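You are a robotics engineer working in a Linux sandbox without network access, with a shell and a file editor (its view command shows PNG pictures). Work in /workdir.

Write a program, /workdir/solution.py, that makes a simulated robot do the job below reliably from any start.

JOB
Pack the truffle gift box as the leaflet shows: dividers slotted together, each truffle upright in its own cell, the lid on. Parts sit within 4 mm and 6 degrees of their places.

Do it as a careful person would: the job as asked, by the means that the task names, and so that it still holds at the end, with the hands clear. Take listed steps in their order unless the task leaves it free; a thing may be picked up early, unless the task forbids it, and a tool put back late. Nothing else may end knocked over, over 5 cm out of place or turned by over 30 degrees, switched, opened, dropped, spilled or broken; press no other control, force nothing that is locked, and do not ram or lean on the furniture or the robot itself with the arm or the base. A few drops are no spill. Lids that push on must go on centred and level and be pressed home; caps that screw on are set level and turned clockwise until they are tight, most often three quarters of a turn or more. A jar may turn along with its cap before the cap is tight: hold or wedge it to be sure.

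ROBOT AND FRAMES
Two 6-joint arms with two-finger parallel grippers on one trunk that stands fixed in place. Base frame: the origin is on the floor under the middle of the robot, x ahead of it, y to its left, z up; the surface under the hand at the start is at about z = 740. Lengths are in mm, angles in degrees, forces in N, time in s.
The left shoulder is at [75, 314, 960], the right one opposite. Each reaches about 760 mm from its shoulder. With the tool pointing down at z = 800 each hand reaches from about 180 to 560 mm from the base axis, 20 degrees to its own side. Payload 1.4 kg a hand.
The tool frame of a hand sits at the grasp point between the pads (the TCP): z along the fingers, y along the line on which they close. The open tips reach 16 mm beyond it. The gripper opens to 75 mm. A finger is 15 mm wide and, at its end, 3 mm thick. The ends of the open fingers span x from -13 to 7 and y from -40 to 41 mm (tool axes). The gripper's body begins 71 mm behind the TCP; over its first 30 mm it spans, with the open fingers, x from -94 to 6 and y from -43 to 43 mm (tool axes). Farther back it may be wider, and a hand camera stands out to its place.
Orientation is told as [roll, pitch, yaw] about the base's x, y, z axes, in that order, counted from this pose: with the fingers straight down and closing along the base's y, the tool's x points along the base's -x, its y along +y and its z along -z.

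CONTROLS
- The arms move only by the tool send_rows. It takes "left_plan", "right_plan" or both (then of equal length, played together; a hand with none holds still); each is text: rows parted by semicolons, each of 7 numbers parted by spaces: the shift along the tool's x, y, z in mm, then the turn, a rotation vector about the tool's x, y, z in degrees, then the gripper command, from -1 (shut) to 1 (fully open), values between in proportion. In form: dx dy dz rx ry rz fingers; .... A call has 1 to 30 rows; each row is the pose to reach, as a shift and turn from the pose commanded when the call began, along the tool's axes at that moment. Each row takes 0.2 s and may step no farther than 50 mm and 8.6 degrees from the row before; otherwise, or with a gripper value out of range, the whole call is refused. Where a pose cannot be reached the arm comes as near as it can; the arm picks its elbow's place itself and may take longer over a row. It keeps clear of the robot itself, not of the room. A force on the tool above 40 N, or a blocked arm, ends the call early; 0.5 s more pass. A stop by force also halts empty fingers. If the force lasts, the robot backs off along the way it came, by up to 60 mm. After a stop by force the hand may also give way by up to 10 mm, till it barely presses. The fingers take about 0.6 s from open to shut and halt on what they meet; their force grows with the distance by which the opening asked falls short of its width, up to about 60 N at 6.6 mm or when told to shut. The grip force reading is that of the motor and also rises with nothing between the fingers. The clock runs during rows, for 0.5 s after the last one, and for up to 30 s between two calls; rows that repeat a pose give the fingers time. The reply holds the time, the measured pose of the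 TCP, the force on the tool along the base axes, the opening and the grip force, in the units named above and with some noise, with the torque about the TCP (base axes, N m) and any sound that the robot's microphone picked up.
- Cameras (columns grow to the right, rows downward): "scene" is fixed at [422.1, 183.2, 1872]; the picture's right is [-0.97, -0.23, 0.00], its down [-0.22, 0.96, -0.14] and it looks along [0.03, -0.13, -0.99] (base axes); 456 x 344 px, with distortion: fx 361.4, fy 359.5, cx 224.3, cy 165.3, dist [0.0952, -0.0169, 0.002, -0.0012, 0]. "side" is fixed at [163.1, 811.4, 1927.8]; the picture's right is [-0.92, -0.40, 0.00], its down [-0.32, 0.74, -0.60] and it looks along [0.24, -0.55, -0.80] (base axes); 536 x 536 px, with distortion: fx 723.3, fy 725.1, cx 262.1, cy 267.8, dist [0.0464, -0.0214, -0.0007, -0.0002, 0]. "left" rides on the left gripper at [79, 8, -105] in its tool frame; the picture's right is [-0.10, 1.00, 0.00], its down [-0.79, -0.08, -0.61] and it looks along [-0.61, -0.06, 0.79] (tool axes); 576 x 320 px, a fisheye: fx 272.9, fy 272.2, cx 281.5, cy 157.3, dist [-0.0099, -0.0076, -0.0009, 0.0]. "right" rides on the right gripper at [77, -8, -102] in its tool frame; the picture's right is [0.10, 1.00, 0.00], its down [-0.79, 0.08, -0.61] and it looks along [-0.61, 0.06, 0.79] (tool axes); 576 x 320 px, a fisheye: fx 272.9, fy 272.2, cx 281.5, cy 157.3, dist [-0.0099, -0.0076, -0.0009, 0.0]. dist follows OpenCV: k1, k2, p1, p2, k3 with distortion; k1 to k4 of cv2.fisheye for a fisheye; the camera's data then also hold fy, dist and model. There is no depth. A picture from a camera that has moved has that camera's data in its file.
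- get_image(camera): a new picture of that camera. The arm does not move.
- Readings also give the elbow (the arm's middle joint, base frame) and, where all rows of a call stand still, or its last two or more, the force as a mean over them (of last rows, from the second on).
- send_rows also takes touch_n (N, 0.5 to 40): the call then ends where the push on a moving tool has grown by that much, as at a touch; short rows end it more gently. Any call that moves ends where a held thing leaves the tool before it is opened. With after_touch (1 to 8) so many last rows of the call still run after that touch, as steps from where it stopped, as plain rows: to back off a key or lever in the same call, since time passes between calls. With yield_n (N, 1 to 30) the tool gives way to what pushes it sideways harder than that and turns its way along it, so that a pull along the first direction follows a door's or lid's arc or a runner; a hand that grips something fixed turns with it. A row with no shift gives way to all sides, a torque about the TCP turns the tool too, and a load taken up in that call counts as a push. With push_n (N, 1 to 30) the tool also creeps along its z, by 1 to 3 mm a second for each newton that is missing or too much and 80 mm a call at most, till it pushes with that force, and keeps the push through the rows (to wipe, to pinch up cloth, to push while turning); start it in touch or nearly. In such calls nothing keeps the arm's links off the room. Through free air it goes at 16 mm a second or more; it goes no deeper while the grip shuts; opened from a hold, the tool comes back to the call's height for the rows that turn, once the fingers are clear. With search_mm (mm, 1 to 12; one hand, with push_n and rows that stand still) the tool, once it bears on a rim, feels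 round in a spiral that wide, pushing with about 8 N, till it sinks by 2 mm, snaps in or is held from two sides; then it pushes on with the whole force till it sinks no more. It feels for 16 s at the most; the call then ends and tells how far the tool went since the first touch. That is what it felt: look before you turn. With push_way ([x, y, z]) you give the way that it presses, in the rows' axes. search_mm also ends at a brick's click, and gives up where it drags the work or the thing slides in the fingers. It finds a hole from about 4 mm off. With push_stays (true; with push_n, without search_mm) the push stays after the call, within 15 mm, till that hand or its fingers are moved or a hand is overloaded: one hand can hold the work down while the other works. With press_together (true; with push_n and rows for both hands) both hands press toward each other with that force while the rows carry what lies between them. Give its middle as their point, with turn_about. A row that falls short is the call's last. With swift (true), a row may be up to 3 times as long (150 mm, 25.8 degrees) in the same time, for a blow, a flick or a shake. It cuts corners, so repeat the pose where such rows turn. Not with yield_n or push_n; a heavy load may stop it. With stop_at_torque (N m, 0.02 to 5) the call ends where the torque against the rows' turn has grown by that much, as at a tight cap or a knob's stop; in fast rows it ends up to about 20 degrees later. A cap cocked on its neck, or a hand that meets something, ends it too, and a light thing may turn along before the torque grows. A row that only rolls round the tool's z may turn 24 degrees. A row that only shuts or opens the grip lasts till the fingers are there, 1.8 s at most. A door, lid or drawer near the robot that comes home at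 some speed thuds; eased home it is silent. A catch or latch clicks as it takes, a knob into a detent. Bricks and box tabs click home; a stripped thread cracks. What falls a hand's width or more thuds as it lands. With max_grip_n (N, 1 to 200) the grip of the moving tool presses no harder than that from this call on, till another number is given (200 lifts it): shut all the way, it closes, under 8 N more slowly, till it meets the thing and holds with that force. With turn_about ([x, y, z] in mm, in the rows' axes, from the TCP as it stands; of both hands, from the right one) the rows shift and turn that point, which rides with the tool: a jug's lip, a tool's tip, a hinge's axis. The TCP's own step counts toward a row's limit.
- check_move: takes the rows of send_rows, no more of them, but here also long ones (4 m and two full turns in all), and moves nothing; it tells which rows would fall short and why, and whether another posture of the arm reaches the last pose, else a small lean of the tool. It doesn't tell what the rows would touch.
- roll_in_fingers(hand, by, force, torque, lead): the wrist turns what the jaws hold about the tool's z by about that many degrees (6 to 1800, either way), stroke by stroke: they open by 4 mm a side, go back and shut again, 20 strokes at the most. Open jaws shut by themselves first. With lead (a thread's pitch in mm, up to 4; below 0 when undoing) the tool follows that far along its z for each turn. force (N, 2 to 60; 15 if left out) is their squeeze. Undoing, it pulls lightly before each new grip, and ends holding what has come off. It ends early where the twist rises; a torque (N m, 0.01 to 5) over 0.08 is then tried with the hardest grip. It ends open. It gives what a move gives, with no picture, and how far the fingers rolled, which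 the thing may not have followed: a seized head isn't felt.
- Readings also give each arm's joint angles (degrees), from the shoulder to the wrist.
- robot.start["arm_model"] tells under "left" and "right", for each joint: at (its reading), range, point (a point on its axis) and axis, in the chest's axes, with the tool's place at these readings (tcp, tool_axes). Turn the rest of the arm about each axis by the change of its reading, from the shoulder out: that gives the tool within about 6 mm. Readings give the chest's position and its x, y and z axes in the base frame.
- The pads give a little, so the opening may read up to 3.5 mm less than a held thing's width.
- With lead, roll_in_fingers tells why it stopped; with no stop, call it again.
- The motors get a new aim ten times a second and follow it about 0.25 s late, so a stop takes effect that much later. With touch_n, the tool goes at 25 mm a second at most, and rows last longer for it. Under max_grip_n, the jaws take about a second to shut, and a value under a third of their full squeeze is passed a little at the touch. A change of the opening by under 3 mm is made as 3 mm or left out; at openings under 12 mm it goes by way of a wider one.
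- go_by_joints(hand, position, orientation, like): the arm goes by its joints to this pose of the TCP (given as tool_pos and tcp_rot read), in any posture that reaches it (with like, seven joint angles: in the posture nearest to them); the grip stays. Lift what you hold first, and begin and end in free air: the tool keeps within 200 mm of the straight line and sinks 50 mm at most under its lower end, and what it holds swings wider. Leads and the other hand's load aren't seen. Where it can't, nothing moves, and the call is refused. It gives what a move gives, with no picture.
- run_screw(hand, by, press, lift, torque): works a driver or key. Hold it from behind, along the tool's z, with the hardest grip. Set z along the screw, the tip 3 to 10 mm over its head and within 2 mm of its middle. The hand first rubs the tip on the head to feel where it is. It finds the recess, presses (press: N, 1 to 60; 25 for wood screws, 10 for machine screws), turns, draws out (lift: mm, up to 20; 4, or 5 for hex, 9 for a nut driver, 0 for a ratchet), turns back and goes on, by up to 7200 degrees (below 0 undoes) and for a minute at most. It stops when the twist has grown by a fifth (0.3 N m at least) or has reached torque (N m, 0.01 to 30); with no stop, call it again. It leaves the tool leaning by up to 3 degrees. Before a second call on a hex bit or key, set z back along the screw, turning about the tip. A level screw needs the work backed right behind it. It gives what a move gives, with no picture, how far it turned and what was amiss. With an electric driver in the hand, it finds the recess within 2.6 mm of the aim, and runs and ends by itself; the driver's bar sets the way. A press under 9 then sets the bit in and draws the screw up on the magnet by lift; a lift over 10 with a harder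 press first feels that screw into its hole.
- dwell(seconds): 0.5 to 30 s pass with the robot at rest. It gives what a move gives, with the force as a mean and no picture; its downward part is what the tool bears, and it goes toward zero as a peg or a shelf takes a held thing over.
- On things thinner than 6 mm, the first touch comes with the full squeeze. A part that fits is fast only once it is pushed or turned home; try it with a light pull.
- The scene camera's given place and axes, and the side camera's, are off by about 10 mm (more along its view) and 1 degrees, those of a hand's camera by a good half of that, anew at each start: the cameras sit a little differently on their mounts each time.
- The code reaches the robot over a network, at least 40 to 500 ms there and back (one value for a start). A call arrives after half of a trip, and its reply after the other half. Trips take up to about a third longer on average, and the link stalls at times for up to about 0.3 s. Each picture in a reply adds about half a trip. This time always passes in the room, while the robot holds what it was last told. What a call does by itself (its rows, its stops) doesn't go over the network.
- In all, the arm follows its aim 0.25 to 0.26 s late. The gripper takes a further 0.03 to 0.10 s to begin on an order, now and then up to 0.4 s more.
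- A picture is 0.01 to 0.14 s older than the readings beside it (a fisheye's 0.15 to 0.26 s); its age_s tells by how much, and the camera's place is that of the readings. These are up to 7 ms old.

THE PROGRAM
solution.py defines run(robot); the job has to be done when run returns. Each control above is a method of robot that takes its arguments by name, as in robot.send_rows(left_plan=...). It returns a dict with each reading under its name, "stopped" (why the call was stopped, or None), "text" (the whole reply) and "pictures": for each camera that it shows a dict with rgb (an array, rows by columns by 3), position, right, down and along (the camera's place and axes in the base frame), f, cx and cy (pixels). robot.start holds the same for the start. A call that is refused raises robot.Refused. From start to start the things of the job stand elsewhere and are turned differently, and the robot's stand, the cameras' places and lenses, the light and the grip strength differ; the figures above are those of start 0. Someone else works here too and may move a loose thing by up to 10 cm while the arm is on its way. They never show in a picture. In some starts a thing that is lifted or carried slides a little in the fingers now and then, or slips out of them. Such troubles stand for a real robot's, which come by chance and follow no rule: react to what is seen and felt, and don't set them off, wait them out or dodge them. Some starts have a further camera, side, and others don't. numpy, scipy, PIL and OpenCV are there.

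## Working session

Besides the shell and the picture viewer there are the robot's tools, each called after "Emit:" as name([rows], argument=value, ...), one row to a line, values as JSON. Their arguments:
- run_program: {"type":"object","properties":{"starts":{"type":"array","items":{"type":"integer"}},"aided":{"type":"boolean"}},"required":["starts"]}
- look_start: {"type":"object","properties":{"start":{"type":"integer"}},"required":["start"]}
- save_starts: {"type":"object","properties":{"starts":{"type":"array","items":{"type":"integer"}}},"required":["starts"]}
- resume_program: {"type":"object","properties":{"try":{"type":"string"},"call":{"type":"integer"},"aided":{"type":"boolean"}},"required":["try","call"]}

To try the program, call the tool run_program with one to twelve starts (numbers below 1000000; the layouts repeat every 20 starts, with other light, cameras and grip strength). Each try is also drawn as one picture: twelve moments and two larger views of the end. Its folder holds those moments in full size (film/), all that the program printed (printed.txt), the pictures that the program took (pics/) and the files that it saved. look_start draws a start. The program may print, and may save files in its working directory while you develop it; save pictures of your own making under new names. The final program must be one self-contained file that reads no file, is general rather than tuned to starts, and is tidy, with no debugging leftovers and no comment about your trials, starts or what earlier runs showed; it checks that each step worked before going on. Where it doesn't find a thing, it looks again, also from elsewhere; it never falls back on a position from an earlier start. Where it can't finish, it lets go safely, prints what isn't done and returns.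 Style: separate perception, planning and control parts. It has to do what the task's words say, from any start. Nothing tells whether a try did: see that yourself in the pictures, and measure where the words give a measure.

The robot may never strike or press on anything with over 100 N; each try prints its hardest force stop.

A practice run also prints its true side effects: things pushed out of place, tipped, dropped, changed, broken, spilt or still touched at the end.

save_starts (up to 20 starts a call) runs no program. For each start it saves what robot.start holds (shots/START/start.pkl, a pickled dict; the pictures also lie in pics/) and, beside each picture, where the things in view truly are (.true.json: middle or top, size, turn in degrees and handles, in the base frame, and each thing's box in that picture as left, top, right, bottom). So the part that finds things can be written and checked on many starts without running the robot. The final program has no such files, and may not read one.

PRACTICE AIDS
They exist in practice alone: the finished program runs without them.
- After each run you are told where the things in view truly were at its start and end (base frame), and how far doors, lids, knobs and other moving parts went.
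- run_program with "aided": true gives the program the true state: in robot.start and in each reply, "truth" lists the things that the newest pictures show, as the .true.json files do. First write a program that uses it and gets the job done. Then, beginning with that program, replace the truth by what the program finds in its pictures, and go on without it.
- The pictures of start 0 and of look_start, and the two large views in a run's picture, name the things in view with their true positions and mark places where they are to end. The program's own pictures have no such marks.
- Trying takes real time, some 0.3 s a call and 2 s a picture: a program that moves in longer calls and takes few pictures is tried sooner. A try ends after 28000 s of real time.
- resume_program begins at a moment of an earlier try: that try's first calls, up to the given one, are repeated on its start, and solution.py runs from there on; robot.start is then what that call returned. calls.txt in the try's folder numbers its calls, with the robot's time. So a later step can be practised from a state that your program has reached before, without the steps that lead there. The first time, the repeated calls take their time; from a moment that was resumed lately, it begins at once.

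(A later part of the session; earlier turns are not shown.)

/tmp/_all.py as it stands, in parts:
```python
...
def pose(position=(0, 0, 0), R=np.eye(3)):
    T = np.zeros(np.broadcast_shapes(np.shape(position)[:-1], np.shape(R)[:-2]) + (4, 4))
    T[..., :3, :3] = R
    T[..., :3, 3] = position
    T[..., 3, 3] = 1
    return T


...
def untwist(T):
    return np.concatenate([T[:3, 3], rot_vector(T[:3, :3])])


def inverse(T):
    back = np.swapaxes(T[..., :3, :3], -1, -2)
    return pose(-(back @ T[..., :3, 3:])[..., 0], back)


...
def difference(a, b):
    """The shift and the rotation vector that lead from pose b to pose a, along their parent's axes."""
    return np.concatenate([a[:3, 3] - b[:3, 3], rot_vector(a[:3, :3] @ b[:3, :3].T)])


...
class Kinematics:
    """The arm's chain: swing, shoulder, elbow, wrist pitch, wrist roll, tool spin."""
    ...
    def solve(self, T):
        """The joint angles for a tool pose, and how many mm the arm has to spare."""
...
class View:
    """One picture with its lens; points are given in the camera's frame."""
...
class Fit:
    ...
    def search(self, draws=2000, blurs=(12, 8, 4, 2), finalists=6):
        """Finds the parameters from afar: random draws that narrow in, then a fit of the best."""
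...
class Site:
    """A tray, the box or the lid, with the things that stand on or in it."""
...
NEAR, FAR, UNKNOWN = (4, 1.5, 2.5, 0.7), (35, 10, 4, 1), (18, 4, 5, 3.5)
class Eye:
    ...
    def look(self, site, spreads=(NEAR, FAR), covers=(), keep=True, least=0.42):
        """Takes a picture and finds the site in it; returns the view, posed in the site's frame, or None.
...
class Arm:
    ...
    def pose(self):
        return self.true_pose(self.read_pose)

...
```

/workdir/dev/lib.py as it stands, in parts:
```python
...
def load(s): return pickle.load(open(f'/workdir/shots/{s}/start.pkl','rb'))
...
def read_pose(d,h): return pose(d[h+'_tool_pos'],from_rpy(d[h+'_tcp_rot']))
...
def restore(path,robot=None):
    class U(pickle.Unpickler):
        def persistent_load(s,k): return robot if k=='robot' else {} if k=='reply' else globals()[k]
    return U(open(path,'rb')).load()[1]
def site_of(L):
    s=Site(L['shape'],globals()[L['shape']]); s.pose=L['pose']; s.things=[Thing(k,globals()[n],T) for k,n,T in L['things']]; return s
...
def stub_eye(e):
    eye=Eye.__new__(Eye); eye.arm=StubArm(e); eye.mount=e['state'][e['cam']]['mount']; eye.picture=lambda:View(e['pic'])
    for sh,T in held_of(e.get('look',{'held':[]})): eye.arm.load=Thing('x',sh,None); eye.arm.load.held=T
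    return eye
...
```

```bash
cd /workdir; cp -r src old/src_025; cat > dev/t28.py <<'E'
exec(open('dev/lib.py').read())
RES=[]
def note(tag,*a,fit=None):
    if tag=='locate': RES.append((a[2],a[3].copy()))
    if tag=='fit': RES.append((a[1],a[2].copy()))
_s=Site.sights
def nocards(self,view,eye,placer,others):
    keep=self.things; cards=[t for t in keep if isinstance(t.shape,Divider)]
    self.things=[t for t in keep if t not in cards]
    try: return _s(self,view,eye,placer,list(others)+[(t.shape,t.place) for t in cards])
    finally: self.things=keep
out=[]
for run in sorted(glob.glob('runs/02[45]*'))[int(sys.argv[1])::2]:
  log=pickle.load(open(f'{run}/log.pkl','rb'))
  N=[l.split() for l in open(run+'/notes.txt')]; ns={int(l[0]) for l in N if l[2]=='fit' and l[4]=='divider'}
  for e in log:
    L=e.get('look')
    if L and L['shape']=='TRAY' and e['n'] in ns and L['things'] and L['spreads'][0]==NEAR:
        row=[]
        for f,sp in ((_s,NEAR),(nocards,NEAR),(nocards,(4,1.5,1.2,0.3))):
            Site.sights=f; RES.clear(); stub_eye(e).look(site_of(L),[sp],least=0); row.append(np.r_[RES[0][0],RES[0][1]])
        out.append((run[-4:],e['n'],e['cam'],np.array(row)))
pickle.dump(out,open('/tmp/t28_%s.pkl'%sys.argv[1],'wb'))
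E
(OMP_NUM_THREADS=1 python dev/t28.py 0 & OMP_NUM_THREADS=1 python dev/t28.py 1; wait); python - <<'E'
import pickle,numpy as np
np.set_printoptions(precision=2,suppress=True,linewidth=170)
o=sum((pickle.load(open(f'/tmp/t28_{k}.pkl','rb')) for k in (0,1)),[])
for h in('left','right'):
    A=np.array([r[3] for r in o if r[2]==h]); print(h,len(A)); print('support min',A[:,:,0].min(0),'med',np.median(A[:,:,0],0)); print('rms\n',np.sqrt((A[:,:,1:]**2).mean(0))); print('max\n',np.abs(A[:,:,1:]).max(0))
for r in o:
    if np.abs(r[3][:,4]).max()>4.5: print(r[:3]);print(r[3])
E
```

```text
left 78
support min [0.83 0.88 0.88] med [0.91 0.97 0.97]
rms
 [[2.42 2.14 0.27 2.16 0.28 0.5 ]
 [2.36 2.2  0.31 2.22 0.24 0.52]
 [2.37 2.21 0.3  1.72 0.2  0.38]]
max
 [[10.45  7.57  0.82  9.92  1.2   2.38]
 [10.42  7.42  0.84 11.46  0.57  2.5 ]
 [10.56  7.45  0.85  6.69  0.46  1.53]]
right 62
support min [0.73 0.68 0.71] med [0.87 0.9  0.91]
rms
 [[0.84 1.47 0.19 1.3  0.33 0.27]
 [1.08 1.61 0.24 0.94 0.33 0.3 ]
 [0.94 1.69 0.22 0.69 0.14 0.21]]
max
 [[1.92 3.74 0.52 3.52 0.73 0.63]
 [2.32 5.18 0.7  1.88 1.05 0.65]
 [1.88 5.75 0.64 1.73 0.44 0.51]]
('t106', 85, 'left')
[[  0.93  -9.13   0.61   0.18   9.92   0.03  -2.38]
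 [  0.98 -10.26   0.34   0.19  11.46   0.23  -2.5 ]
 [  0.88 -10.56   0.96   0.32   6.69   0.15  -1.38]]
('t106', 87, 'left')
[[ 0.92 10.45  1.29  0.08 -8.17  0.24  2.21]
 [ 0.98 10.42  1.35  0.12 -8.18  0.27  2.22]
 [ 0.92  9.6   0.78  0.16 -5.37  0.28  1.53]]
('art3', 52, 'left')
[[ 0.87  2.06  5.18  0.65 -4.77 -0.69  0.99]
 [ 0.97  1.34  5.35  0.65 -0.94  0.01  0.46]
 [ 0.97  1.52  5.32  0.64 -0.81 -0.01  0.39]]
('t110', 52, 'left')
[[ 0.92  3.15  5.41  0.69 -6.   -0.69  0.93]
 [ 0.98  2.4   5.08  0.63 -2.78 -0.2   0.48]
 [ 0.99  2.56  5.13  0.62 -2.57 -0.16  0.4 ]]
```

```bash
cd /workdir; sed -n 83,88p runs/025_start106/calls.txt | cut -c1-260; cat > dev/t29.py <<'E'
exec(open('dev/lib.py').read())
rows=[]
for run in sorted(glob.glob('runs/02[45]*')):
  log=pickle.load(open(f'{run}/log.pkl','rb'))
  N=[l for l in open(run+'/notes.txt') if ' locate ' in l]; import re
  loc={int(l.split()[0]):np.array(re.search(r'\[(.*?)\]',l).group(1).split(),float) for l in N}
  told={}
  for e in log:
    h=e['cam']
    if h not in('left','right'): continue
    T=inverse(read_pose(e['read'],h))@View(e['pic']).pose if h not in told or e['n'] in loc else None
    told.setdefault(h,T)
    if e['n'] in loc and 'look' in e:
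        rd=read_pose(e['read'],h); d=difference(rd@T@inverse(told[h]),rd)
        rows.append((run[-4:],e['n'],h,e['look']['shape'],d,loc[e['n']],np.array(e['read'][h+'_ft_force']),e['pic'].get('age_s'),Kinematics(1 if h=='left' else -1).solve(rd)[1]))
D=np.array([np.linalg.norm(r[4][:3]) for r in rows]); print(np.percentile(D,[50,90,99,100]))
for r in rows:
    if np.linalg.norm(r[4][:3])>0.8 or (r[0]=='t106' and 83<r[1]<88) or (abs(r[5][3])>5 and r[1]>45): print(*r[:4],r[4][:3],r[5],r[6],r[7],round(r[8]))
E
python dev/t29.py
```

```text
83 137.4 s send_rows
84 140.7 s send_rows
85 140.9 s get_image
86 143.2 s send_rows
87 143.4 s get_image
88 145.3 s send_rows
[0.44 0.76 1.34 1.81]
art0 43 right BOX [ 0.86 -0.27 -0.  ] [ 2.14  0.83 -0.07  0.21 -0.07  0.27] [0.6 0.6 0.5] 0.235 51
art0 118 right TRAY [ 1.16  0.21 -0.  ] [ 1.73  3.92 -0.03 -2.6   0.45  0.38] [ 4.7  1.1 -0.7] 0.228 120
art0 120 right TRAY [ 1.29 -0.07  0.22] [-0.23 -0.1  -0.12  1.79 -0.14  0.29] [-1.2 -0.1  0.7] 0.241 124
art0 129 right BOX [ 0.97 -0.27  0.02] [ 0.09 -0.05 -0.01  0.92 -0.04  0.03] [-3.5 -3.1  8.1] 0.226 50
art0 142 right TRAY [ 1.01  0.09 -0.12] [ 0.76  0.01  0.44 -1.13  0.04 -0.39] [-2.6 -0.6 -0.2] 0.243 87
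art0 144 right TRAY [ 1.21 -0.1   0.22] [-0.05 -0.84 -0.12  0.75 -0.06  0.12] [ 0.8 -0.2  1.3] 0.257 92
art0 166 right TRAY [ 1.09 -0.18 -0.14] [ 0.26 -0.34 -0.05  0.94 -0.4  -0.11] [2.4 0.5 0. ] 0.256 52
art0 168 right TRAY [ 0.96 -0.01  0.09] [ 0.1  -1.11 -0.11 -0.14 -0.2  -0.1 ] [-5.7  0.2  1.1] 0.233 56
art0 269 left BOX [-0.02  0.28 -0.77] [-0.95  0.09  0.12  0.49  0.09  0.05] [ 1.4 -2.1  0.8] 0.175 78
art0 411 right LID [ 0.04  0.08 -0.06] [ 6.56 15.84  1.46  5.7   0.97 -0.43] [-6.  -1.  -0.6] 0.238 56
art1 43 right BOX [-1.04 -0.75 -0.28] [-2.13 -0.56 -0.12 -0.39 -0.02  0.1 ] [ 3.5  3.7 -0.6] 0.204 78
art1 129 right TRAY [-0.96 -0.82 -0.66] [-0.89 -0.81  0.1  -1.46  0.07  0.19] [ 3.7 -0.1 -1.4] 0.203 139
art1 131 right TRAY [-0.73 -1.17 -0.15] [-0.46  2.25 -0.06  1.43  0.5   0.35] [0.  0.3 2.1] 0.189 147
art1 137 right BOX [-0.95 -0.28 -0.41] [ 0.12  2.99  0.18 -0.11  0.16  0.01] [-3.8 -3.9  0.2] 0.204 67
art1 141 right BOX [-1.04 -0.37 -0.35] [-0.08 -0.59 -0.1  -1.13  0.02 -0.12] [-0.5 -0.2 -1.2] 0.204 76
art1 150 right TRAY [-0.93 -0.63 -0.69] [ 0.32  0.91  0.02 -1.05 -0.   -0.28] [ 4.8  0.5 -0.8] 0.212 109
art1 152 right TRAY [-1.05 -0.92 -0.21] [-0.27  1.21  0.05  0.9   0.12  0.13] [-1.7  0.7  1.3] 0.212 113
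art1 175 right TRAY [-0.69 -0.85 -0.5 ] [ 0.1  -1.25 -0.01  0.32 -0.53 -0.08] [ 0.2 -0.4 -0.7] 0.207 73
art1 177 right TRAY [-1.06 -0.75 -0.53] [-0.01 -3.32 -0.25  0.68 -0.53 -0.16] [-0.2  0.5  1.5] 0.2 79
art1 186 right BOX [-1.05 -0.26 -0.27] [ 0.05  0.57 -0.19  1.3   0.24 -0.02] [-1.8 -1.4 10.8] 0.216 82
art1 188 right BOX [-0.68 -0.55  0.03] [ 0.77 -0.52 -0.18 -1.28  0.16  0.03] [ 1.2 -0.2 -2.1] 0.202 79
art1 305 left BOX [ 0.16 -0.15 -0.79] [ 0.28 -0.71  0.2  -0.68  0.04  0.05] [-0.4 -0.1 -2.1] 0.233 60
art1 369 left BOX [ 0.06 -0.1  -0.85] [ 0.85 -1.18  0.14  0.24  0.05  0.1 ] [-3.6  3.8 -0.2] 0.232 85
art1 371 left BOX [ 0.3   0.17 -0.81] [1.36 0.27 0.08 0.53 0.01 0.03] [ 2.8 -1.7  0.9] 0.202 89
art2 43 right BOX [-0.92  0.36 -0.01] [ 2.36  0.38 -0.22 -0.1  -0.04  0.28] [ 3.4  3.  -0.5] 0.203 62
art2 72 left BOX [-0.79  0.21 -0.59] [ 1.6  -1.27 -0.18  0.39  0.01  0.13] [ 1.  -1.6  6.1] 0.186 55
art2 81 left BOX [-0.31  0.46 -0.89] [-0.25  0.54  0.06  1.32  0.04  0.03] [-0.8  1.4  3.3] 0.169 59
art2 95 left BOX [-0.39  0.35 -0.71] [-0.07 -0.43  0.04  0.53  0.23  0.18] [-2.7  1.3  4.8] 0.158 82
art2 117 right TRAY [-0.82  0.37 -0.21] [-1.07  2.98  0.44 -2.34  0.4   0.74] [ 5.4  0.1 -0.8] 0.212 131
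art2 119 right TRAY [-1.    0.2   0.09] [ 0.21 -0.05 -0.34  1.59  0.3   0.08] [ 0.3 -0.7  1.9] 0.207 141
art2 138 right TRAY [-1.18  0.36  0.22] [ 0.73 -0.63  0.09 -1.11 -0.46 -0.56] [ 3.9  0.7 -0.5] 0.2 100
art2 140 right TRAY [-1.16  0.43 -0.29] [-0.32 -1.58 -0.21  0.88  0.06  0.19] [-1.1 -0.7  1.1] 0.207 106
art2 162 right TRAY [-1.2   0.15 -0.16] [-0.39  1.09  0.19  0.15 -0.36 -0.18] [-4.6 -0.2 -0.1] 0.204 68
art2 164 right TRAY [-1.    0.31  0.08] [ 0.23  0.42 -0.09 -0.24  0.07  0.09] [2.8 0.3 2.1] 0.192 73
art2 170 right BOX [ 0.4  -0.67 -0.24] [-0.67 -0.73  0.41 -1.11 -0.21 -0.04] [ 4.9  3.5 -0.8] 0.198 42
art2 202 left BOX [-0.17 -0.22 -0.8 ] [-0.32  0.55  0.15 -0.51 -0.17 -0.05] [-0.2  0.2 -1.6] 0.163 65
art2 219 left BOX [ 0.2   0.14 -0.78] [ 0.25  0.1  -0.19 -0.17  0.11  0.24] [-0.6 -1.1 -1.8] 0.165 96
art2 229 left BOX [-0.11 -0.03 -0.93] [ 1.24  0.44 -0.02 -0.14  0.48 -0.09] [ 1.1 -0.7 -0.2] 0.186 129
art2 263 left BOX [-0.66 -0.13 -0.73] [ 1.32  0.42 -0.17 -0.17  0.38  0.5 ] [-4.5  3.9  1.3] 0.172 69
art2 266 left BOX [-0.54 -0.08 -0.63] [-0.28  0.75  0.06 -0.96  0.08  0.42] [ 3.  -4.4 -0.4] 0.167 76
art2 333 left TRAY [ 0.24 -0.02 -0.81] [ 0.1  -0.13 -0.01  0.07 -0.04  0.02] [0.1 0.3 1.8] 0.186 166
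art2 341 left BOX [-0.25 -0.18 -0.8 ] [ 0.15 -0.39  0.04  0.1   0.1   0.02] [0.5 0.2 1. ] 0.183 99
art2 353 left BOX [-0.59 -0.05 -0.85] [ 0.06 -1.52 -0.22  2.16 -0.28 -0.18] [ 2.5 -1.  -0.1] 0.185 117
art2 428 right LID [-0.8  -0.16 -1.32] [-0.62 -0.3  -0.23  2.    0.14  0.07] [ 8.2  0.3 -0.2] 0.211 17
art3 43 right BOX [ 1.06  0.41 -0.14] [-2.05 -1.17 -0.05  0.02 -0.22  0.34] [ 4.   3.4 -0.1] 0.224 67
art3 117 right TRAY [-0.75  0.53 -0.21] [  3.26 -15.77  -0.14   1.46   0.19  -0.53] [-4.  -1.9 -0.8] 0.224 74
art3 123 right TRAY [ 1.11  0.39 -0.06] [ 0.78  0.13  0.33 -3.54 -0.03  0.21] [ 4.3  0.  -1. ] 0.21 134
art3 125 right TRAY [ 0.96  0.44 -0.17] [-0.4   3.2  -0.31  2.2   0.7   0.44] [-0.9  0.1  1.8] 0.225 139
art3 134 right BOX [ 0.76 -0.27 -0.09] [ 1.33  1.25  0.4   1.29 -0.14 -0.08] [-1.5 -1.4  9. ] 0.222 68
art3 147 right TRAY [0.97 0.2  0.19] [-0.38  0.48 -0.14  1.57 -0.7   0.06] [ 0.  -0.2 -2. ] 0.231 102
art3 149 right TRAY [ 0.8   0.64 -0.19] [ 0.59  1.33  0.53 -0.87  0.63 -0.02] [ 1.  -0.9  2.5] 0.221 109
art3 158 right BOX [-0.81  0.42 -0.34] [0.17 0.55 0.05 1.67 0.05 0.01] [3.4 3.2 9.8] 0.204 61
art3 160 right BOX [-0.73  0.76 -0.29] [ 1.05  0.6   0.17 -0.55 -0.1   0.13] [ 0.8  0.2 -2.9] 0.203 59
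art3 171 right TRAY [ 0.75  0.33 -0.26] [ 0.09 -2.05 -0.21  0.75 -0.57 -0.24] [-4.9 -1.1  0.1] 0.221 68
art3 173 right TRAY [ 1.09  0.53 -0.25] [ 0.53 -0.9  -0.11  0.1  -0.23 -0.1 ] [-1.8  0.2  0.5] 0.227 73
t104 39 right BOX [-0.99 -0.12  0.09] [-14.93  -2.09   1.81  -1.3   -1.63   1.93] [-3.8 -2.8 -0.3] 0.194 102
t104 43 right BOX [-1.08 -0.74  0.04] [ 2.28  0.54 -0.17 -0.49 -0.13  0.34] [ 3.4  3.7 -0.3] 0.18 68
t104 130 right TRAY [-0.89 -0.96  0.12] [-0.93  0.56  0.05 -2.2   0.28  0.37] [ 4.7  0.4 -0.5] 0.196 142
t104 132 right TRAY [-1.03 -1.04  0.19] [-0.24  1.3   0.07  1.79  0.07  0.08] [ 0.  -1.2  1.8] 0.196 150
t104 140 right BOX [-1.02 -0.17 -0.12] [-1.92 -1.85  0.57  0.68  0.   -0.34] [3.1 1.5 9. ] 0.194 72
t104 142 right BOX [-0.76 -0.44  0.04] [-2.   -1.32  0.43 -1.4  -0.09 -0.03] [ 3.8  3.4 -0.3] 0.204 73
t104 151 right TRAY [-0.77 -0.94  0.06] [ 0.48 -0.14 -0.02 -0.68 -0.2  -0.2 ] [ 1.4  0.1 -0.8] 0.197 112
t104 153 right TRAY [-0.88 -1.08  0.29] [ 0.03 -1.85 -0.19  0.61  0.05  0.29] [0.  1.1 1.5] 0.211 117
t104 160 right BOX [-0.82 -0.55  0.13] [ 1.72  0.5  -0.42  0.67  0.42 -0.03] [-3.7 -4.1 -0.2] 0.208 59
t104 162 right BOX [-0.81 -0.33 -0.18] [ 0.18 -0.44 -0.    1.12  0.04  0.05] [-0.5  0.5  8.1] 0.191 69
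t104 164 right BOX [-0.77 -0.39  0.12] [-0.24  0.07  0.04 -1.17 -0.04  0.11] [ 0.6  1.3 -1.6] 0.184 67
t104 173 right TRAY [-0.52 -0.79  0.23] [-0.77  1.41  0.19  0.64 -0.34 -0.09] [-4.7 -0.7  0.1] 0.186 80
t104 175 right TRAY [-0.88 -0.91  0.18] [ 0.04 -1.88 -0.19 -0.06 -0.39  0.04] [0.2 0.2 0.8] 0.2 87
t104 385 left BOX [-0.87  0.15 -0.46] [ 0.47 -0.89 -0.09  0.09 -0.08  0.1 ] [ 3.  -1.4  0.4] 0.227 96
t105 59 left TRAY [0.87 0.06 0.07] [ 3.03  3.5  -1.83  2.11  0.15 -0.61] [ 1.8  0.6 -1.9] 0.199 55
t105 117 right TRAY [ 1.05  0.   -0.07] [ 0.01  1.07  0.05 -1.45  0.2   0.06] [ 2.2 -0.7 -0.2] 0.228 141
t105 119 right TRAY [ 1.01 -0.08 -0.05] [-0.09  0.44 -0.09  1.88  0.07  0.25] [0.3 1.4 1.2] 0.227 149
t105 130 right BOX [ 0.65 -0.56 -0.4 ] [-1.83 -1.34  0.26 -0.82  0.05  0.08] [ 0.4  0.1 -3.2] 0.222 83
t105 139 right TRAY [ 0.98 -0.08 -0.04] [ 0.26  0.96  0.03 -1.24  0.04 -0.26] [ 4.6  0.5 -1.3] 0.248 110
t105 141 right TRAY [ 0.75 -0.23 -0.38] [-0.24 -1.06  0.1   0.9  -0.03  0.26] [-0.8 -0.7  1.4] 0.246 116
t105 152 right BOX [ 0.54 -0.67  0.01] [-0.73 -0.09  0.11 -1.12 -0.05 -0.  ] [ 0.6 -0.3 -1.3] 0.226 84
t105 161 right TRAY [ 0.95 -0.46 -0.2 ] [-0.53 -0.06  0.08  0.92 -0.32 -0.09] [-5.   0.  -0.1] 0.224 77
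t105 163 right TRAY [ 0.85 -0.12  0.04] [ 0.43  0.16 -0.18 -0.22 -0.25 -0.04] [-0.3 -0.8  1.3] 0.229 84
t105 250 left BOX [-0.24  0.43 -0.21] [-4.77 -3.18  0.19  7.52 -0.57 -1.13] [-4.2 -3.9 31.4] 0.194 158
t105 255 left BOX [0.43 0.33 0.03] [ -0.75 -26.07  -1.09  -8.07   1.06   1.07] [ 1.4 -1.4  1.1] 0.205 159
t105 259 left BOX [-0.33  0.74  0.16] [-4.67 -2.05  0.28  7.39 -0.48 -1.01] [-5.4 -3.1 32.2] 0.203 160
t105 264 left BOX [-0.12  0.32 -0.1 ] [ -0.81 -26.64  -1.26  -7.14   0.86   1.07] [-3.   2.5 -0.1] 0.214 159
t105 268 left BOX [-0.19  0.39  0.31] [-4.98 -2.98  0.05  7.99 -0.65 -1.1 ] [-6.9 -3.7 32.8] 0.209 159
t105 273 left BOX [ 0.38  0.3  -0.24] [ -0.91 -25.81  -1.13  -7.58   0.96   1.14] [-3.1  3.2 -0.3] 0.21 157
t105 275 left BOX [ 0.25  0.79 -0.38] [-0.03 -0.81  0.26 -0.15 -0.46 -0.12] [ 0.1 -0.6  1.8] 0.21 157
t105 332 left BOX [0.82 0.07 0.22] [-0.33  0.5   0.14 -0.91  0.08  0.1 ] [-0.2  0.3 -2. ] 0.191 127
t105 376 left BOX [0.84 0.12 0.11] [-0.03  0.    0.02 -0.15  0.01  0.04] [-3.9  2.6  1.1] 0.215 92
t105 456 right LID [0.36 0.19 0.98] [ 0.68 -1.78 -0.03 -3.47 -0.06  0.4 ] [-9.9 -0.5  1.2] 0.243 18
t106 43 right BOX [ 0.41 -0.94  0.03] [-2.03 -0.76 -0.23 -0.56 -0.19  0.28] [-0.2  0.8 -1.6] 0.221 74
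t106 85 left TRAY [ 0.22  0.67 -0.44] [-9.06  1.16  0.17 10.17 -0.01 -2.41] [ 8.5  0.3 -1. ] 0.187 8
t106 87 left TRAY [ 0.38  0.12 -0.24] [10.75  1.2   0.1  -8.1   0.21  2.11] [-3.  -0.9  8.1] 0.181 10
t106 108 left TRAY [-0.41  0.27 -1.1 ] [ 2.53  5.27 -0.01  0.65 -0.75 -0.13] [ 1.3 -0.4  0.3] 0.195 6
t106 126 right BOX [-0.1   0.84 -0.11] [ 0.38  0.4  -0.   -0.21  0.05  0.06] [0.8 0.5 1.3] 0.22 222
t106 160 right TRAY [0.15 1.05 0.18] [-30.63  14.75  -1.52   0.35   0.59  -0.28] [-7.4 -0.7 -1. ] 0.213 46
t106 166 right TRAY [ 1.1  -0.57 -0.25] [ 0.46  1.21  0.28 -0.51 -0.23  0.01] [ 4.3 -1.6 -0.8] 0.202 131
t106 168 right TRAY [ 0.98 -0.54 -0.12] [-0.13  0.59  0.07  1.34 -0.13 -0.09] [-0.4 -0.5  2.1] 0.222 138
t106 188 right TRAY [ 0.98 -0.71 -0.05] [-0.29  0.45 -0.31 -0.93  0.47  0.21] [ 2.2 -0.7  0.8] 0.209 99
t106 190 right TRAY [ 0.94 -0.6  -0.08] [ 0.21 -0.22  0.09  0.59 -0.24  0.25] [0.  0.  0.9] 0.225 106
t106 200 right BOX [-0.13  0.81 -0.17] [-0.17 -0.37 -0.16  1.31  0.14 -0.46] [2.8 3.6 7.6] 0.215 71
t106 202 right BOX [ 0.02  0.81 -0.21] [ 0.51 -0.13 -0.07 -0.12  0.08 -0.26] [3.6 2.6 0.5] 0.218 71
t106 213 right TRAY [ 1.05 -0.88  0.15] [-0.81 -0.42 -0.08  0.34 -0.13 -0.02] [-4.7  0.2  0.6] 0.217 67
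t106 215 right TRAY [ 0.92 -0.64 -0.36] [ 0.41 -1.72 -0.04 -0.36 -0.11 -0.05] [-0.1 -0.3  0.9] 0.227 75
t106 298 left BOX [ 0.14  0.93 -0.65] [ 3.18  0.17  0.38 -0.75 -0.49 -0.69] [ 3.1 -2.7 -0.1] 0.187 69
t106 516 left BOX [ 0.02  0.01 -0.31] [15.96 17.81 -2.88 -6.89  0.34  0.18] [-0.7  0.8  0.2] 0.186 133
t106 522 left BOX [ 0.39 -0.05 -0.26] [ 1.43  2.84 -0.11  6.39 -0.66 -0.64] [-0.9  3.2 29.8] 0.18 98
t106 527 left BOX [ 0.2  -0.07 -0.37] [16.2  17.59 -2.72 -8.69  0.71  0.35] [-3.   2.   0.7] 0.185 132
t106 535 left BOX [ 0.11  0.61 -0.82] [ 0.02 -0.12  0.    0.07  0.2   0.49] [ 3.6 -2.   0.5] 0.201 85
t107 43 right BOX [-0.53  0.78 -0.02] [ 0.55 -0.15 -0.1  -0.69 -0.01  0.21] [ 1.4  0.8 -1.4] 0.185 67
t107 114 right TRAY [-0.54 -0.7  -0.09] [-34.79 -11.68   0.57   0.77  -0.01  -0.19] [-6.5 -0.9 -0.5] 0.199 37
t107 120 right TRAY [-0.58  0.74 -0.36] [-1.17  1.37 -0.11 -1.38  0.62  0.45] [ 4.7  0.3 -1.1] 0.19 133
t107 122 right TRAY [-0.57  0.76 -0.41] [-0.22  0.14  0.02  1.18 -0.07  0.1 ] [-0.4 -0.3  2. ] 0.203 142
t107 146 right TRAY [-0.39  0.78 -0.35] [ 0.52  0.67  0.14 -1.01 -0.06 -0.28] [-0.6 -0.2 -0.7] 0.212 101
t107 171 right TRAY [-0.92  0.52 -0.14] [ 0.02 -0.17  0.04 -0.03 -0.3  -0.32] [-4.6 -1.4 -0.2] 0.194 69
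t107 173 right TRAY [-0.55  0.83 -0.13] [ 0.43 -0.88 -0.19 -0.25  0.02  0.12] [0.2 0.5 0.7] 0.2 75
t107 180 right BOX [-0.4  -0.74 -0.07] [ 0.81  0.97 -0.09 -1.09  0.15  0.15] [-0.3 -0.9 -0.3] 0.21 52
t107 182 right BOX [-0.27 -0.74 -0.32] [ 0.47 -0.05 -0.07  1.08  0.01 -0.05] [1.  1.2 5.7] 0.21 60
t107 184 right BOX [-0.14 -0.84  0.18] [ 0.24  0.18 -0.01 -0.64 -0.19  0.06] [-0.2  0.9 -2.4] 0.206 57
t107 237 left BOX [-0.07  0.73 -0.68] [-0.54 -0.6   0.4  -3.34 -0.38 -0.4 ] [ 3.4 -1.6  0.4] 0.186 93
t107 303 left BOX [0.08 0.43 0.16] [-5.19 -2.17  0.33  7.59 -0.58 -0.93] [-6.5 -3.4 32.1] 0.179 153
t107 308 left BOX [0.04 0.14 0.28] [149.15 -18.59  -8.95  -5.68   0.36   0.75] [-1.3  0.1  1.1] 0.177 252
t107 489 left BOX [-0.3  -0.81 -0.54] [-0.46 -2.87 -0.24  5.98 -0.76  0.08] [2.8 0.  1.7] 0.176 167
t109 43 right BOX [ 0.84  0.36 -0.23] [ 0.66  1.1  -0.15 -0.74 -0.03  0.27] [-2.1 -1.9 -0.6] 0.232 66
t109 71 left BOX [-0.37  0.   -0.1 ] [ 7.01 -3.16 -0.29  6.38 -2.12 -0.32] [ 0.  -1.4 29.4] 0.193 68
t109 115 right TRAY [0.7  0.4  0.04] [-0.57  0.53  0.01 -2.29  0.    0.41] [ 3.6 -0.1 -0.9] 0.225 144
t109 117 right TRAY [ 0.63  0.67 -0.08] [-0.19  1.63 -0.05  1.18  0.26 -0.21] [-0.5  0.2  1.8] 0.241 154
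t109 260 right BOX [ 0.21 -0.28 -0.58] [ 3.29  0.49 -0.17  5.54  0.19 -0.38] [-0.6  0.1 12.2] 0.226 80
t109 291 right BOX [ 0.78 -0.02 -0.51] [-0.33 -0.32 -0.2   0.04 -0.01  0.24] [ 1.   2.7 -0.3] 0.25 83
t109 349 right BOX [ 0.88  0.16 -0.2 ] [-0.24 -0.18  0.    0.53 -0.07  0.01] [-0.4 -0.1 -1. ] 0.223 83
t109 358 right BOX [-0.43  0.01 -0.3 ] [ 2.74  0.19 -0.2   5.06  0.25 -0.3 ] [-1.6 -1.7 16. ] 0.251 80
t110 43 right BOX [-0.88 -0.77 -0.12] [-2.73  0.44 -0.08  0.08 -0.2   0.23] [-1.5  0.1 -1.8] 0.236 64
t110 52 left TRAY [ 0.06 -0.35 -0.25] [ 3.21  5.36  0.71 -5.98 -0.74  0.95] [-2.3 -0.5 -0.6] 0.161 6
t110 69 left BOX [-0.01 -0.48 -0.85] [ 1.51  4.17 -0.96 -0.32 -0.29 -0.31] [-3.6  3.1 -0.2] 0.184 64
t111 43 right BOX [ 0.24 -1.31  0.08] [ 2.69  0.78 -0.17 -0.55 -0.03  0.42] [ 4.   2.6 -1.4] 0.246 62
t111 52 left TRAY [0.76 0.17 0.31] [ 2.39  4.62  0.35 -1.83 -0.29  0.51] [-3.8 -0.3 -0.3] 0.229 5
t111 114 right TRAY [-0.24 -0.87 -0.04] [-1.14 -0.01  0.09  0.36  0.38 -0.19] [-5.3  0.9 -0.7] 0.243 64
t111 116 right TRAY [ 0.23 -1.61  0.02] [-0.55  1.28  0.   -1.96  0.73  0.51] [ 3.8  0.3 -0.3] 0.257 126
t111 118 right TRAY [ 0.26 -1.24 -0.27] [ 0.1   1.39 -0.05  1.54 -0.12  0.12] [ 0.9 -0.1  2.1] 0.242 135
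t111 126 right BOX [-0.26 -0.79 -0.18] [-0.07 -0.82  0.15  1.06 -0.05  0.01] [0.1 0.7 5.3] 0.259 64
t111 139 right TRAY [ 0.3  -1.57 -0.01] [-0.24  1.62 -0.05 -0.8   0.4  -0.21] [-1.1  0.6 -1.1] 0.227 97
t111 141 right TRAY [ 0.55 -1.16  0.03] [ 0.25 -2.3   0.39  0.3  -0.3   0.2 ] [-0.3  0.   1.6] 0.259 102
t111 152 right BOX [ 0.01 -0.93 -0.09] [ 0.38 -0.3   0.13  0.87 -0.07  0.04] [3.  1.6 9.9] 0.226 62
t111 163 right TRAY [ 0.1  -1.47  0.24] [-0.18 -0.45  0.01  0.66 -0.64 -0.22] [-5.2 -0.5 -1.1] 0.254 61
t111 165 right TRAY [ 0.19 -1.33 -0.03] [ 0.38 -1.82 -0.23  0.27 -0.19  0.01] [ 0.  -0.7  1.3] 0.242 66
t111 266 left BOX [ 1.11  0.41 -0.28] [0.2  0.43 0.06 0.3  0.01 0.  ] [-1.4  2.7 -0.2] 0.242 76
t111 281 left BOX [ 0.69  0.18 -0.1 ] [-1.77 -2.59 -0.    6.21 -0.63 -0.52] [-0.7  5.8 38.1] 0.223 75
t111 286 left BOX [0.87 0.21 0.54] [  1.39   3.94   0.3  -11.59   1.04   0.04] [-3.3  2.  -0.2] 0.237 186
t111 288 left BOX [ 1.14 -0.89  1.08] [ 2.67 -0.62 -0.18 -0.96  0.19  1.03] [-3.9  3.8 -1.2] 0.241 71
t111 329 left BOX [ 0.81 -0.22 -0.04] [-0.46 -0.29  0.19 -0.45  0.02  0.03] [-0.2 -0.8 -1.4] 0.248 139
t112 39 right BOX [-0.19 -0.81  0.28] [-7.49 -0.04  2.13 -1.31  1.46  1.2 ] [-3.3 -2.5 -0.1] 0.187 103
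t112 43 right BOX [ 0.03 -1.14  0.22] [ 3.18  0.24 -0.12  0.08 -0.24  0.23] [-0.9  0.7 -1.2] 0.184 62
t112 73 left BOX [ 0.22 -0.8   0.02] [ 2.35 -1.33 -0.2   0.57 -0.04  0.02] [ 2.7 -3.1  8.7] 0.208 44
t112 112 right TRAY [-0.39 -0.68 -0.39] [-0.48 -1.81 -0.12  1.99  0.4   0.46] [ 0.5  0.2 -1.1] 0.195 103
t112 114 right TRAY [-0.36 -0.88 -0.11] [-0.92  0.52 -0.02  0.55  0.33 -0.47] [-4.3  0.4 -0.8] 0.168 73
t112 116 right TRAY [-0.01 -1.29 -0.03] [ 0.03  0.22  0.09 -2.12  0.12  0.33] [ 3.7 -0.4 -1.5] 0.173 131
t112 118 right TRAY [-0.06 -1.17 -0.21] [-0.15  0.42  0.13  1.43 -0.1  -0.07] [-0.4 -0.3  1.2] 0.191 139
t112 125 right BOX [-0.25 -0.81  0.03] [-8.29  1.35  0.91  0.    0.11  0.14] [-4.  -3.4 -0.5] 0.176 61
t112 127 right BOX [-0.46 -0.9  -0.03] [-1.69 -1.24  0.45  0.24  0.05 -0.39] [2.8 1.  6.3] 0.192 66
t112 129 right BOX [-0.28 -1.26 -0.04] [-1.44 -0.56  0.3  -1.08 -0.18 -0.15] [ 0.5  0.9 -2.4] 0.178 66
t112 133 right BOX [-0.71 -0.37  0.02] [ 0.51  0.34 -0.06  0.51  0.1  -0.17] [-4.2 -3.3  0.7] 0.18 61
t112 145 right TRAY [ 0.1  -1.35  0.35] [-0.03  0.21 -0.23 -0.99  0.15  0.04] [ 0.5 -0.8 -0.7] 0.174 96
t112 147 right TRAY [ 0.15 -1.57  0.25] [0.09 1.46 0.1  1.03 0.1  0.25] [ 0.3 -0.1  1.2] 0.183 104
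t112 153 right BOX [-0.21 -0.91  0.04] [ 1.9   0.63 -0.14  0.12  0.14 -0.12] [-4.7 -4.3 -0.2] 0.196 53
t112 155 right BOX [-0.35 -0.92 -0.29] [-0.24 -0.3  -0.    0.46 -0.11  0.03] [1.5 2.7 4.9] 0.166 64
t112 157 right BOX [-0.35 -1.29 -0.15] [-0.38  0.18 -0.   -0.88 -0.15  0.09] [-0.7  0.6 -2.3] 0.194 62
t112 166 right TRAY [ 0.15 -1.41 -0.05] [-0.77  0.01 -0.03  0.94 -0.28 -0.33] [-5.8 -1.1  1. ] 0.188 67
t112 168 right TRAY [ 0.37 -1.41  0.01] [ 0.38 -2.03  0.09 -0.81 -0.28  0.34] [-4.7 -0.7  1.3] 0.166 72
t112 198 left BOX [ 0.67 -0.01  0.53] [10.48  1.59 -0.51 -1.04 -0.28  0.37] [-5.2  3.9  1.1] 0.195 67
t112 274 left BOX [ 0.42 -0.68  0.12] [ 0.14  0.13  1.6  -0.02  1.36 -0.39] [ 0.7 -0.7  1.2] 0.205 66
t112 328 left BOX [0.17 0.37 0.12] [ 1.84 -7.48  0.03  5.31  0.07 -0.14] [ 1.8 -0.8 -0.4] 0.202 290
t112 338 left BOX [ 0.67 -0.21  0.21] [ -0.9   41.7    1.57 -10.38  -0.47   2.94] [-3.3  1.9  0.4] 0.207 178
t112 354 left BOX [ 0.65 -0.5   0.3 ] [ 0.97 52.71  3.59 -2.27  0.76  4.41] [-3.5  2.9  0.2] 0.208 177
t112 368 left BOX [0.15 0.14 0.04] [ 3.27 -6.54  0.17  7.7  -0.71  0.14] [ 2.5 -0.7  0.2] 0.186 319
t112 370 left BOX [ 0.36 -0.22 -0.01] [-4.22 19.05 -0.8  -7.83  1.45  1.98] [-2.6  1.1 -0.2] 0.21 177
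t112 376 left BOX [ 0.11  0.5  -0.21] [-0.78 -7.37 -0.3   5.67  0.35 -0.16] [ 0.  -0.8 -0.1] 0.179 289
t112 378 left BOX [0.22 0.18 0.17] [ 7.28 26.13 -2.14 -6.81  0.67 -6.68] [-2.2  2.6  0.1] 0.182 171
```

```bash
cd /workdir; cat > dev/t30.py <<'E'
exec(open('dev/lib.py').read())
for run in sorted(glob.glob('runs/025*'))[:5]:
  log=pickle.load(open(f'{run}/log.pkl','rb')); job=restore(run+'/cp_25.pkl')
  for a in job.arms:
    D=np.array([untwist(inverse(read_pose(e['read'],a.hand))@View(e['pic']).pose@inverse(a.eye.told_mount)) for e in log if e['cam']==a.hand])
    print(run[-3:],a.hand,'mean',D.mean(0),'sd',D.std(0))
E
python dev/t30.py
```

```text
104 left mean [ 0.16  0.22  0.35  0.    0.02 -0.01] sd [0.18 0.2  0.14 0.04 0.03 0.03]
104 right mean [ 0.59  0.04  0.   -0.03 -0.04 -0.01] sd [0.38 0.35 0.21 0.04 0.03 0.03]
105 left mean [-0.24  0.23  0.15 -0.07 -0.01 -0.01] sd [0.18 0.21 0.19 0.04 0.05 0.05]
105 right mean [ 0.48  0.02  0.24 -0.02 -0.03 -0.06] sd [0.24 0.39 0.22 0.03 0.06 0.03]
106 left mean [-0.05  0.05  0.06  0.05  0.05  0.  ] sd [0.19 0.2  0.2  0.04 0.04 0.03]
106 right mean [ 0.34 -0.38 -0.08  0.08 -0.03  0.05] sd [0.31 0.5  0.13 0.03 0.03 0.03]
107 left mean [ 0.06  0.14  0.02  0.02 -0.04  0.04] sd [0.17 0.19 0.17 0.04 0.04 0.03]
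107 right mean [-0.17  0.19 -0.1   0.04  0.04 -0.05] sd [0.25 0.42 0.16 0.04 0.04 0.03]
109 left mean [-0.04  0.28 -0.14  0.05 -0.01  0.02] sd [0.16 0.13 0.15 0.04 0.04 0.03]
109 right mean [ 0.08 -0.31  0.01 -0.02  0.01  0.05] sd [0.28 0.17 0.16 0.04 0.03 0.03]
```

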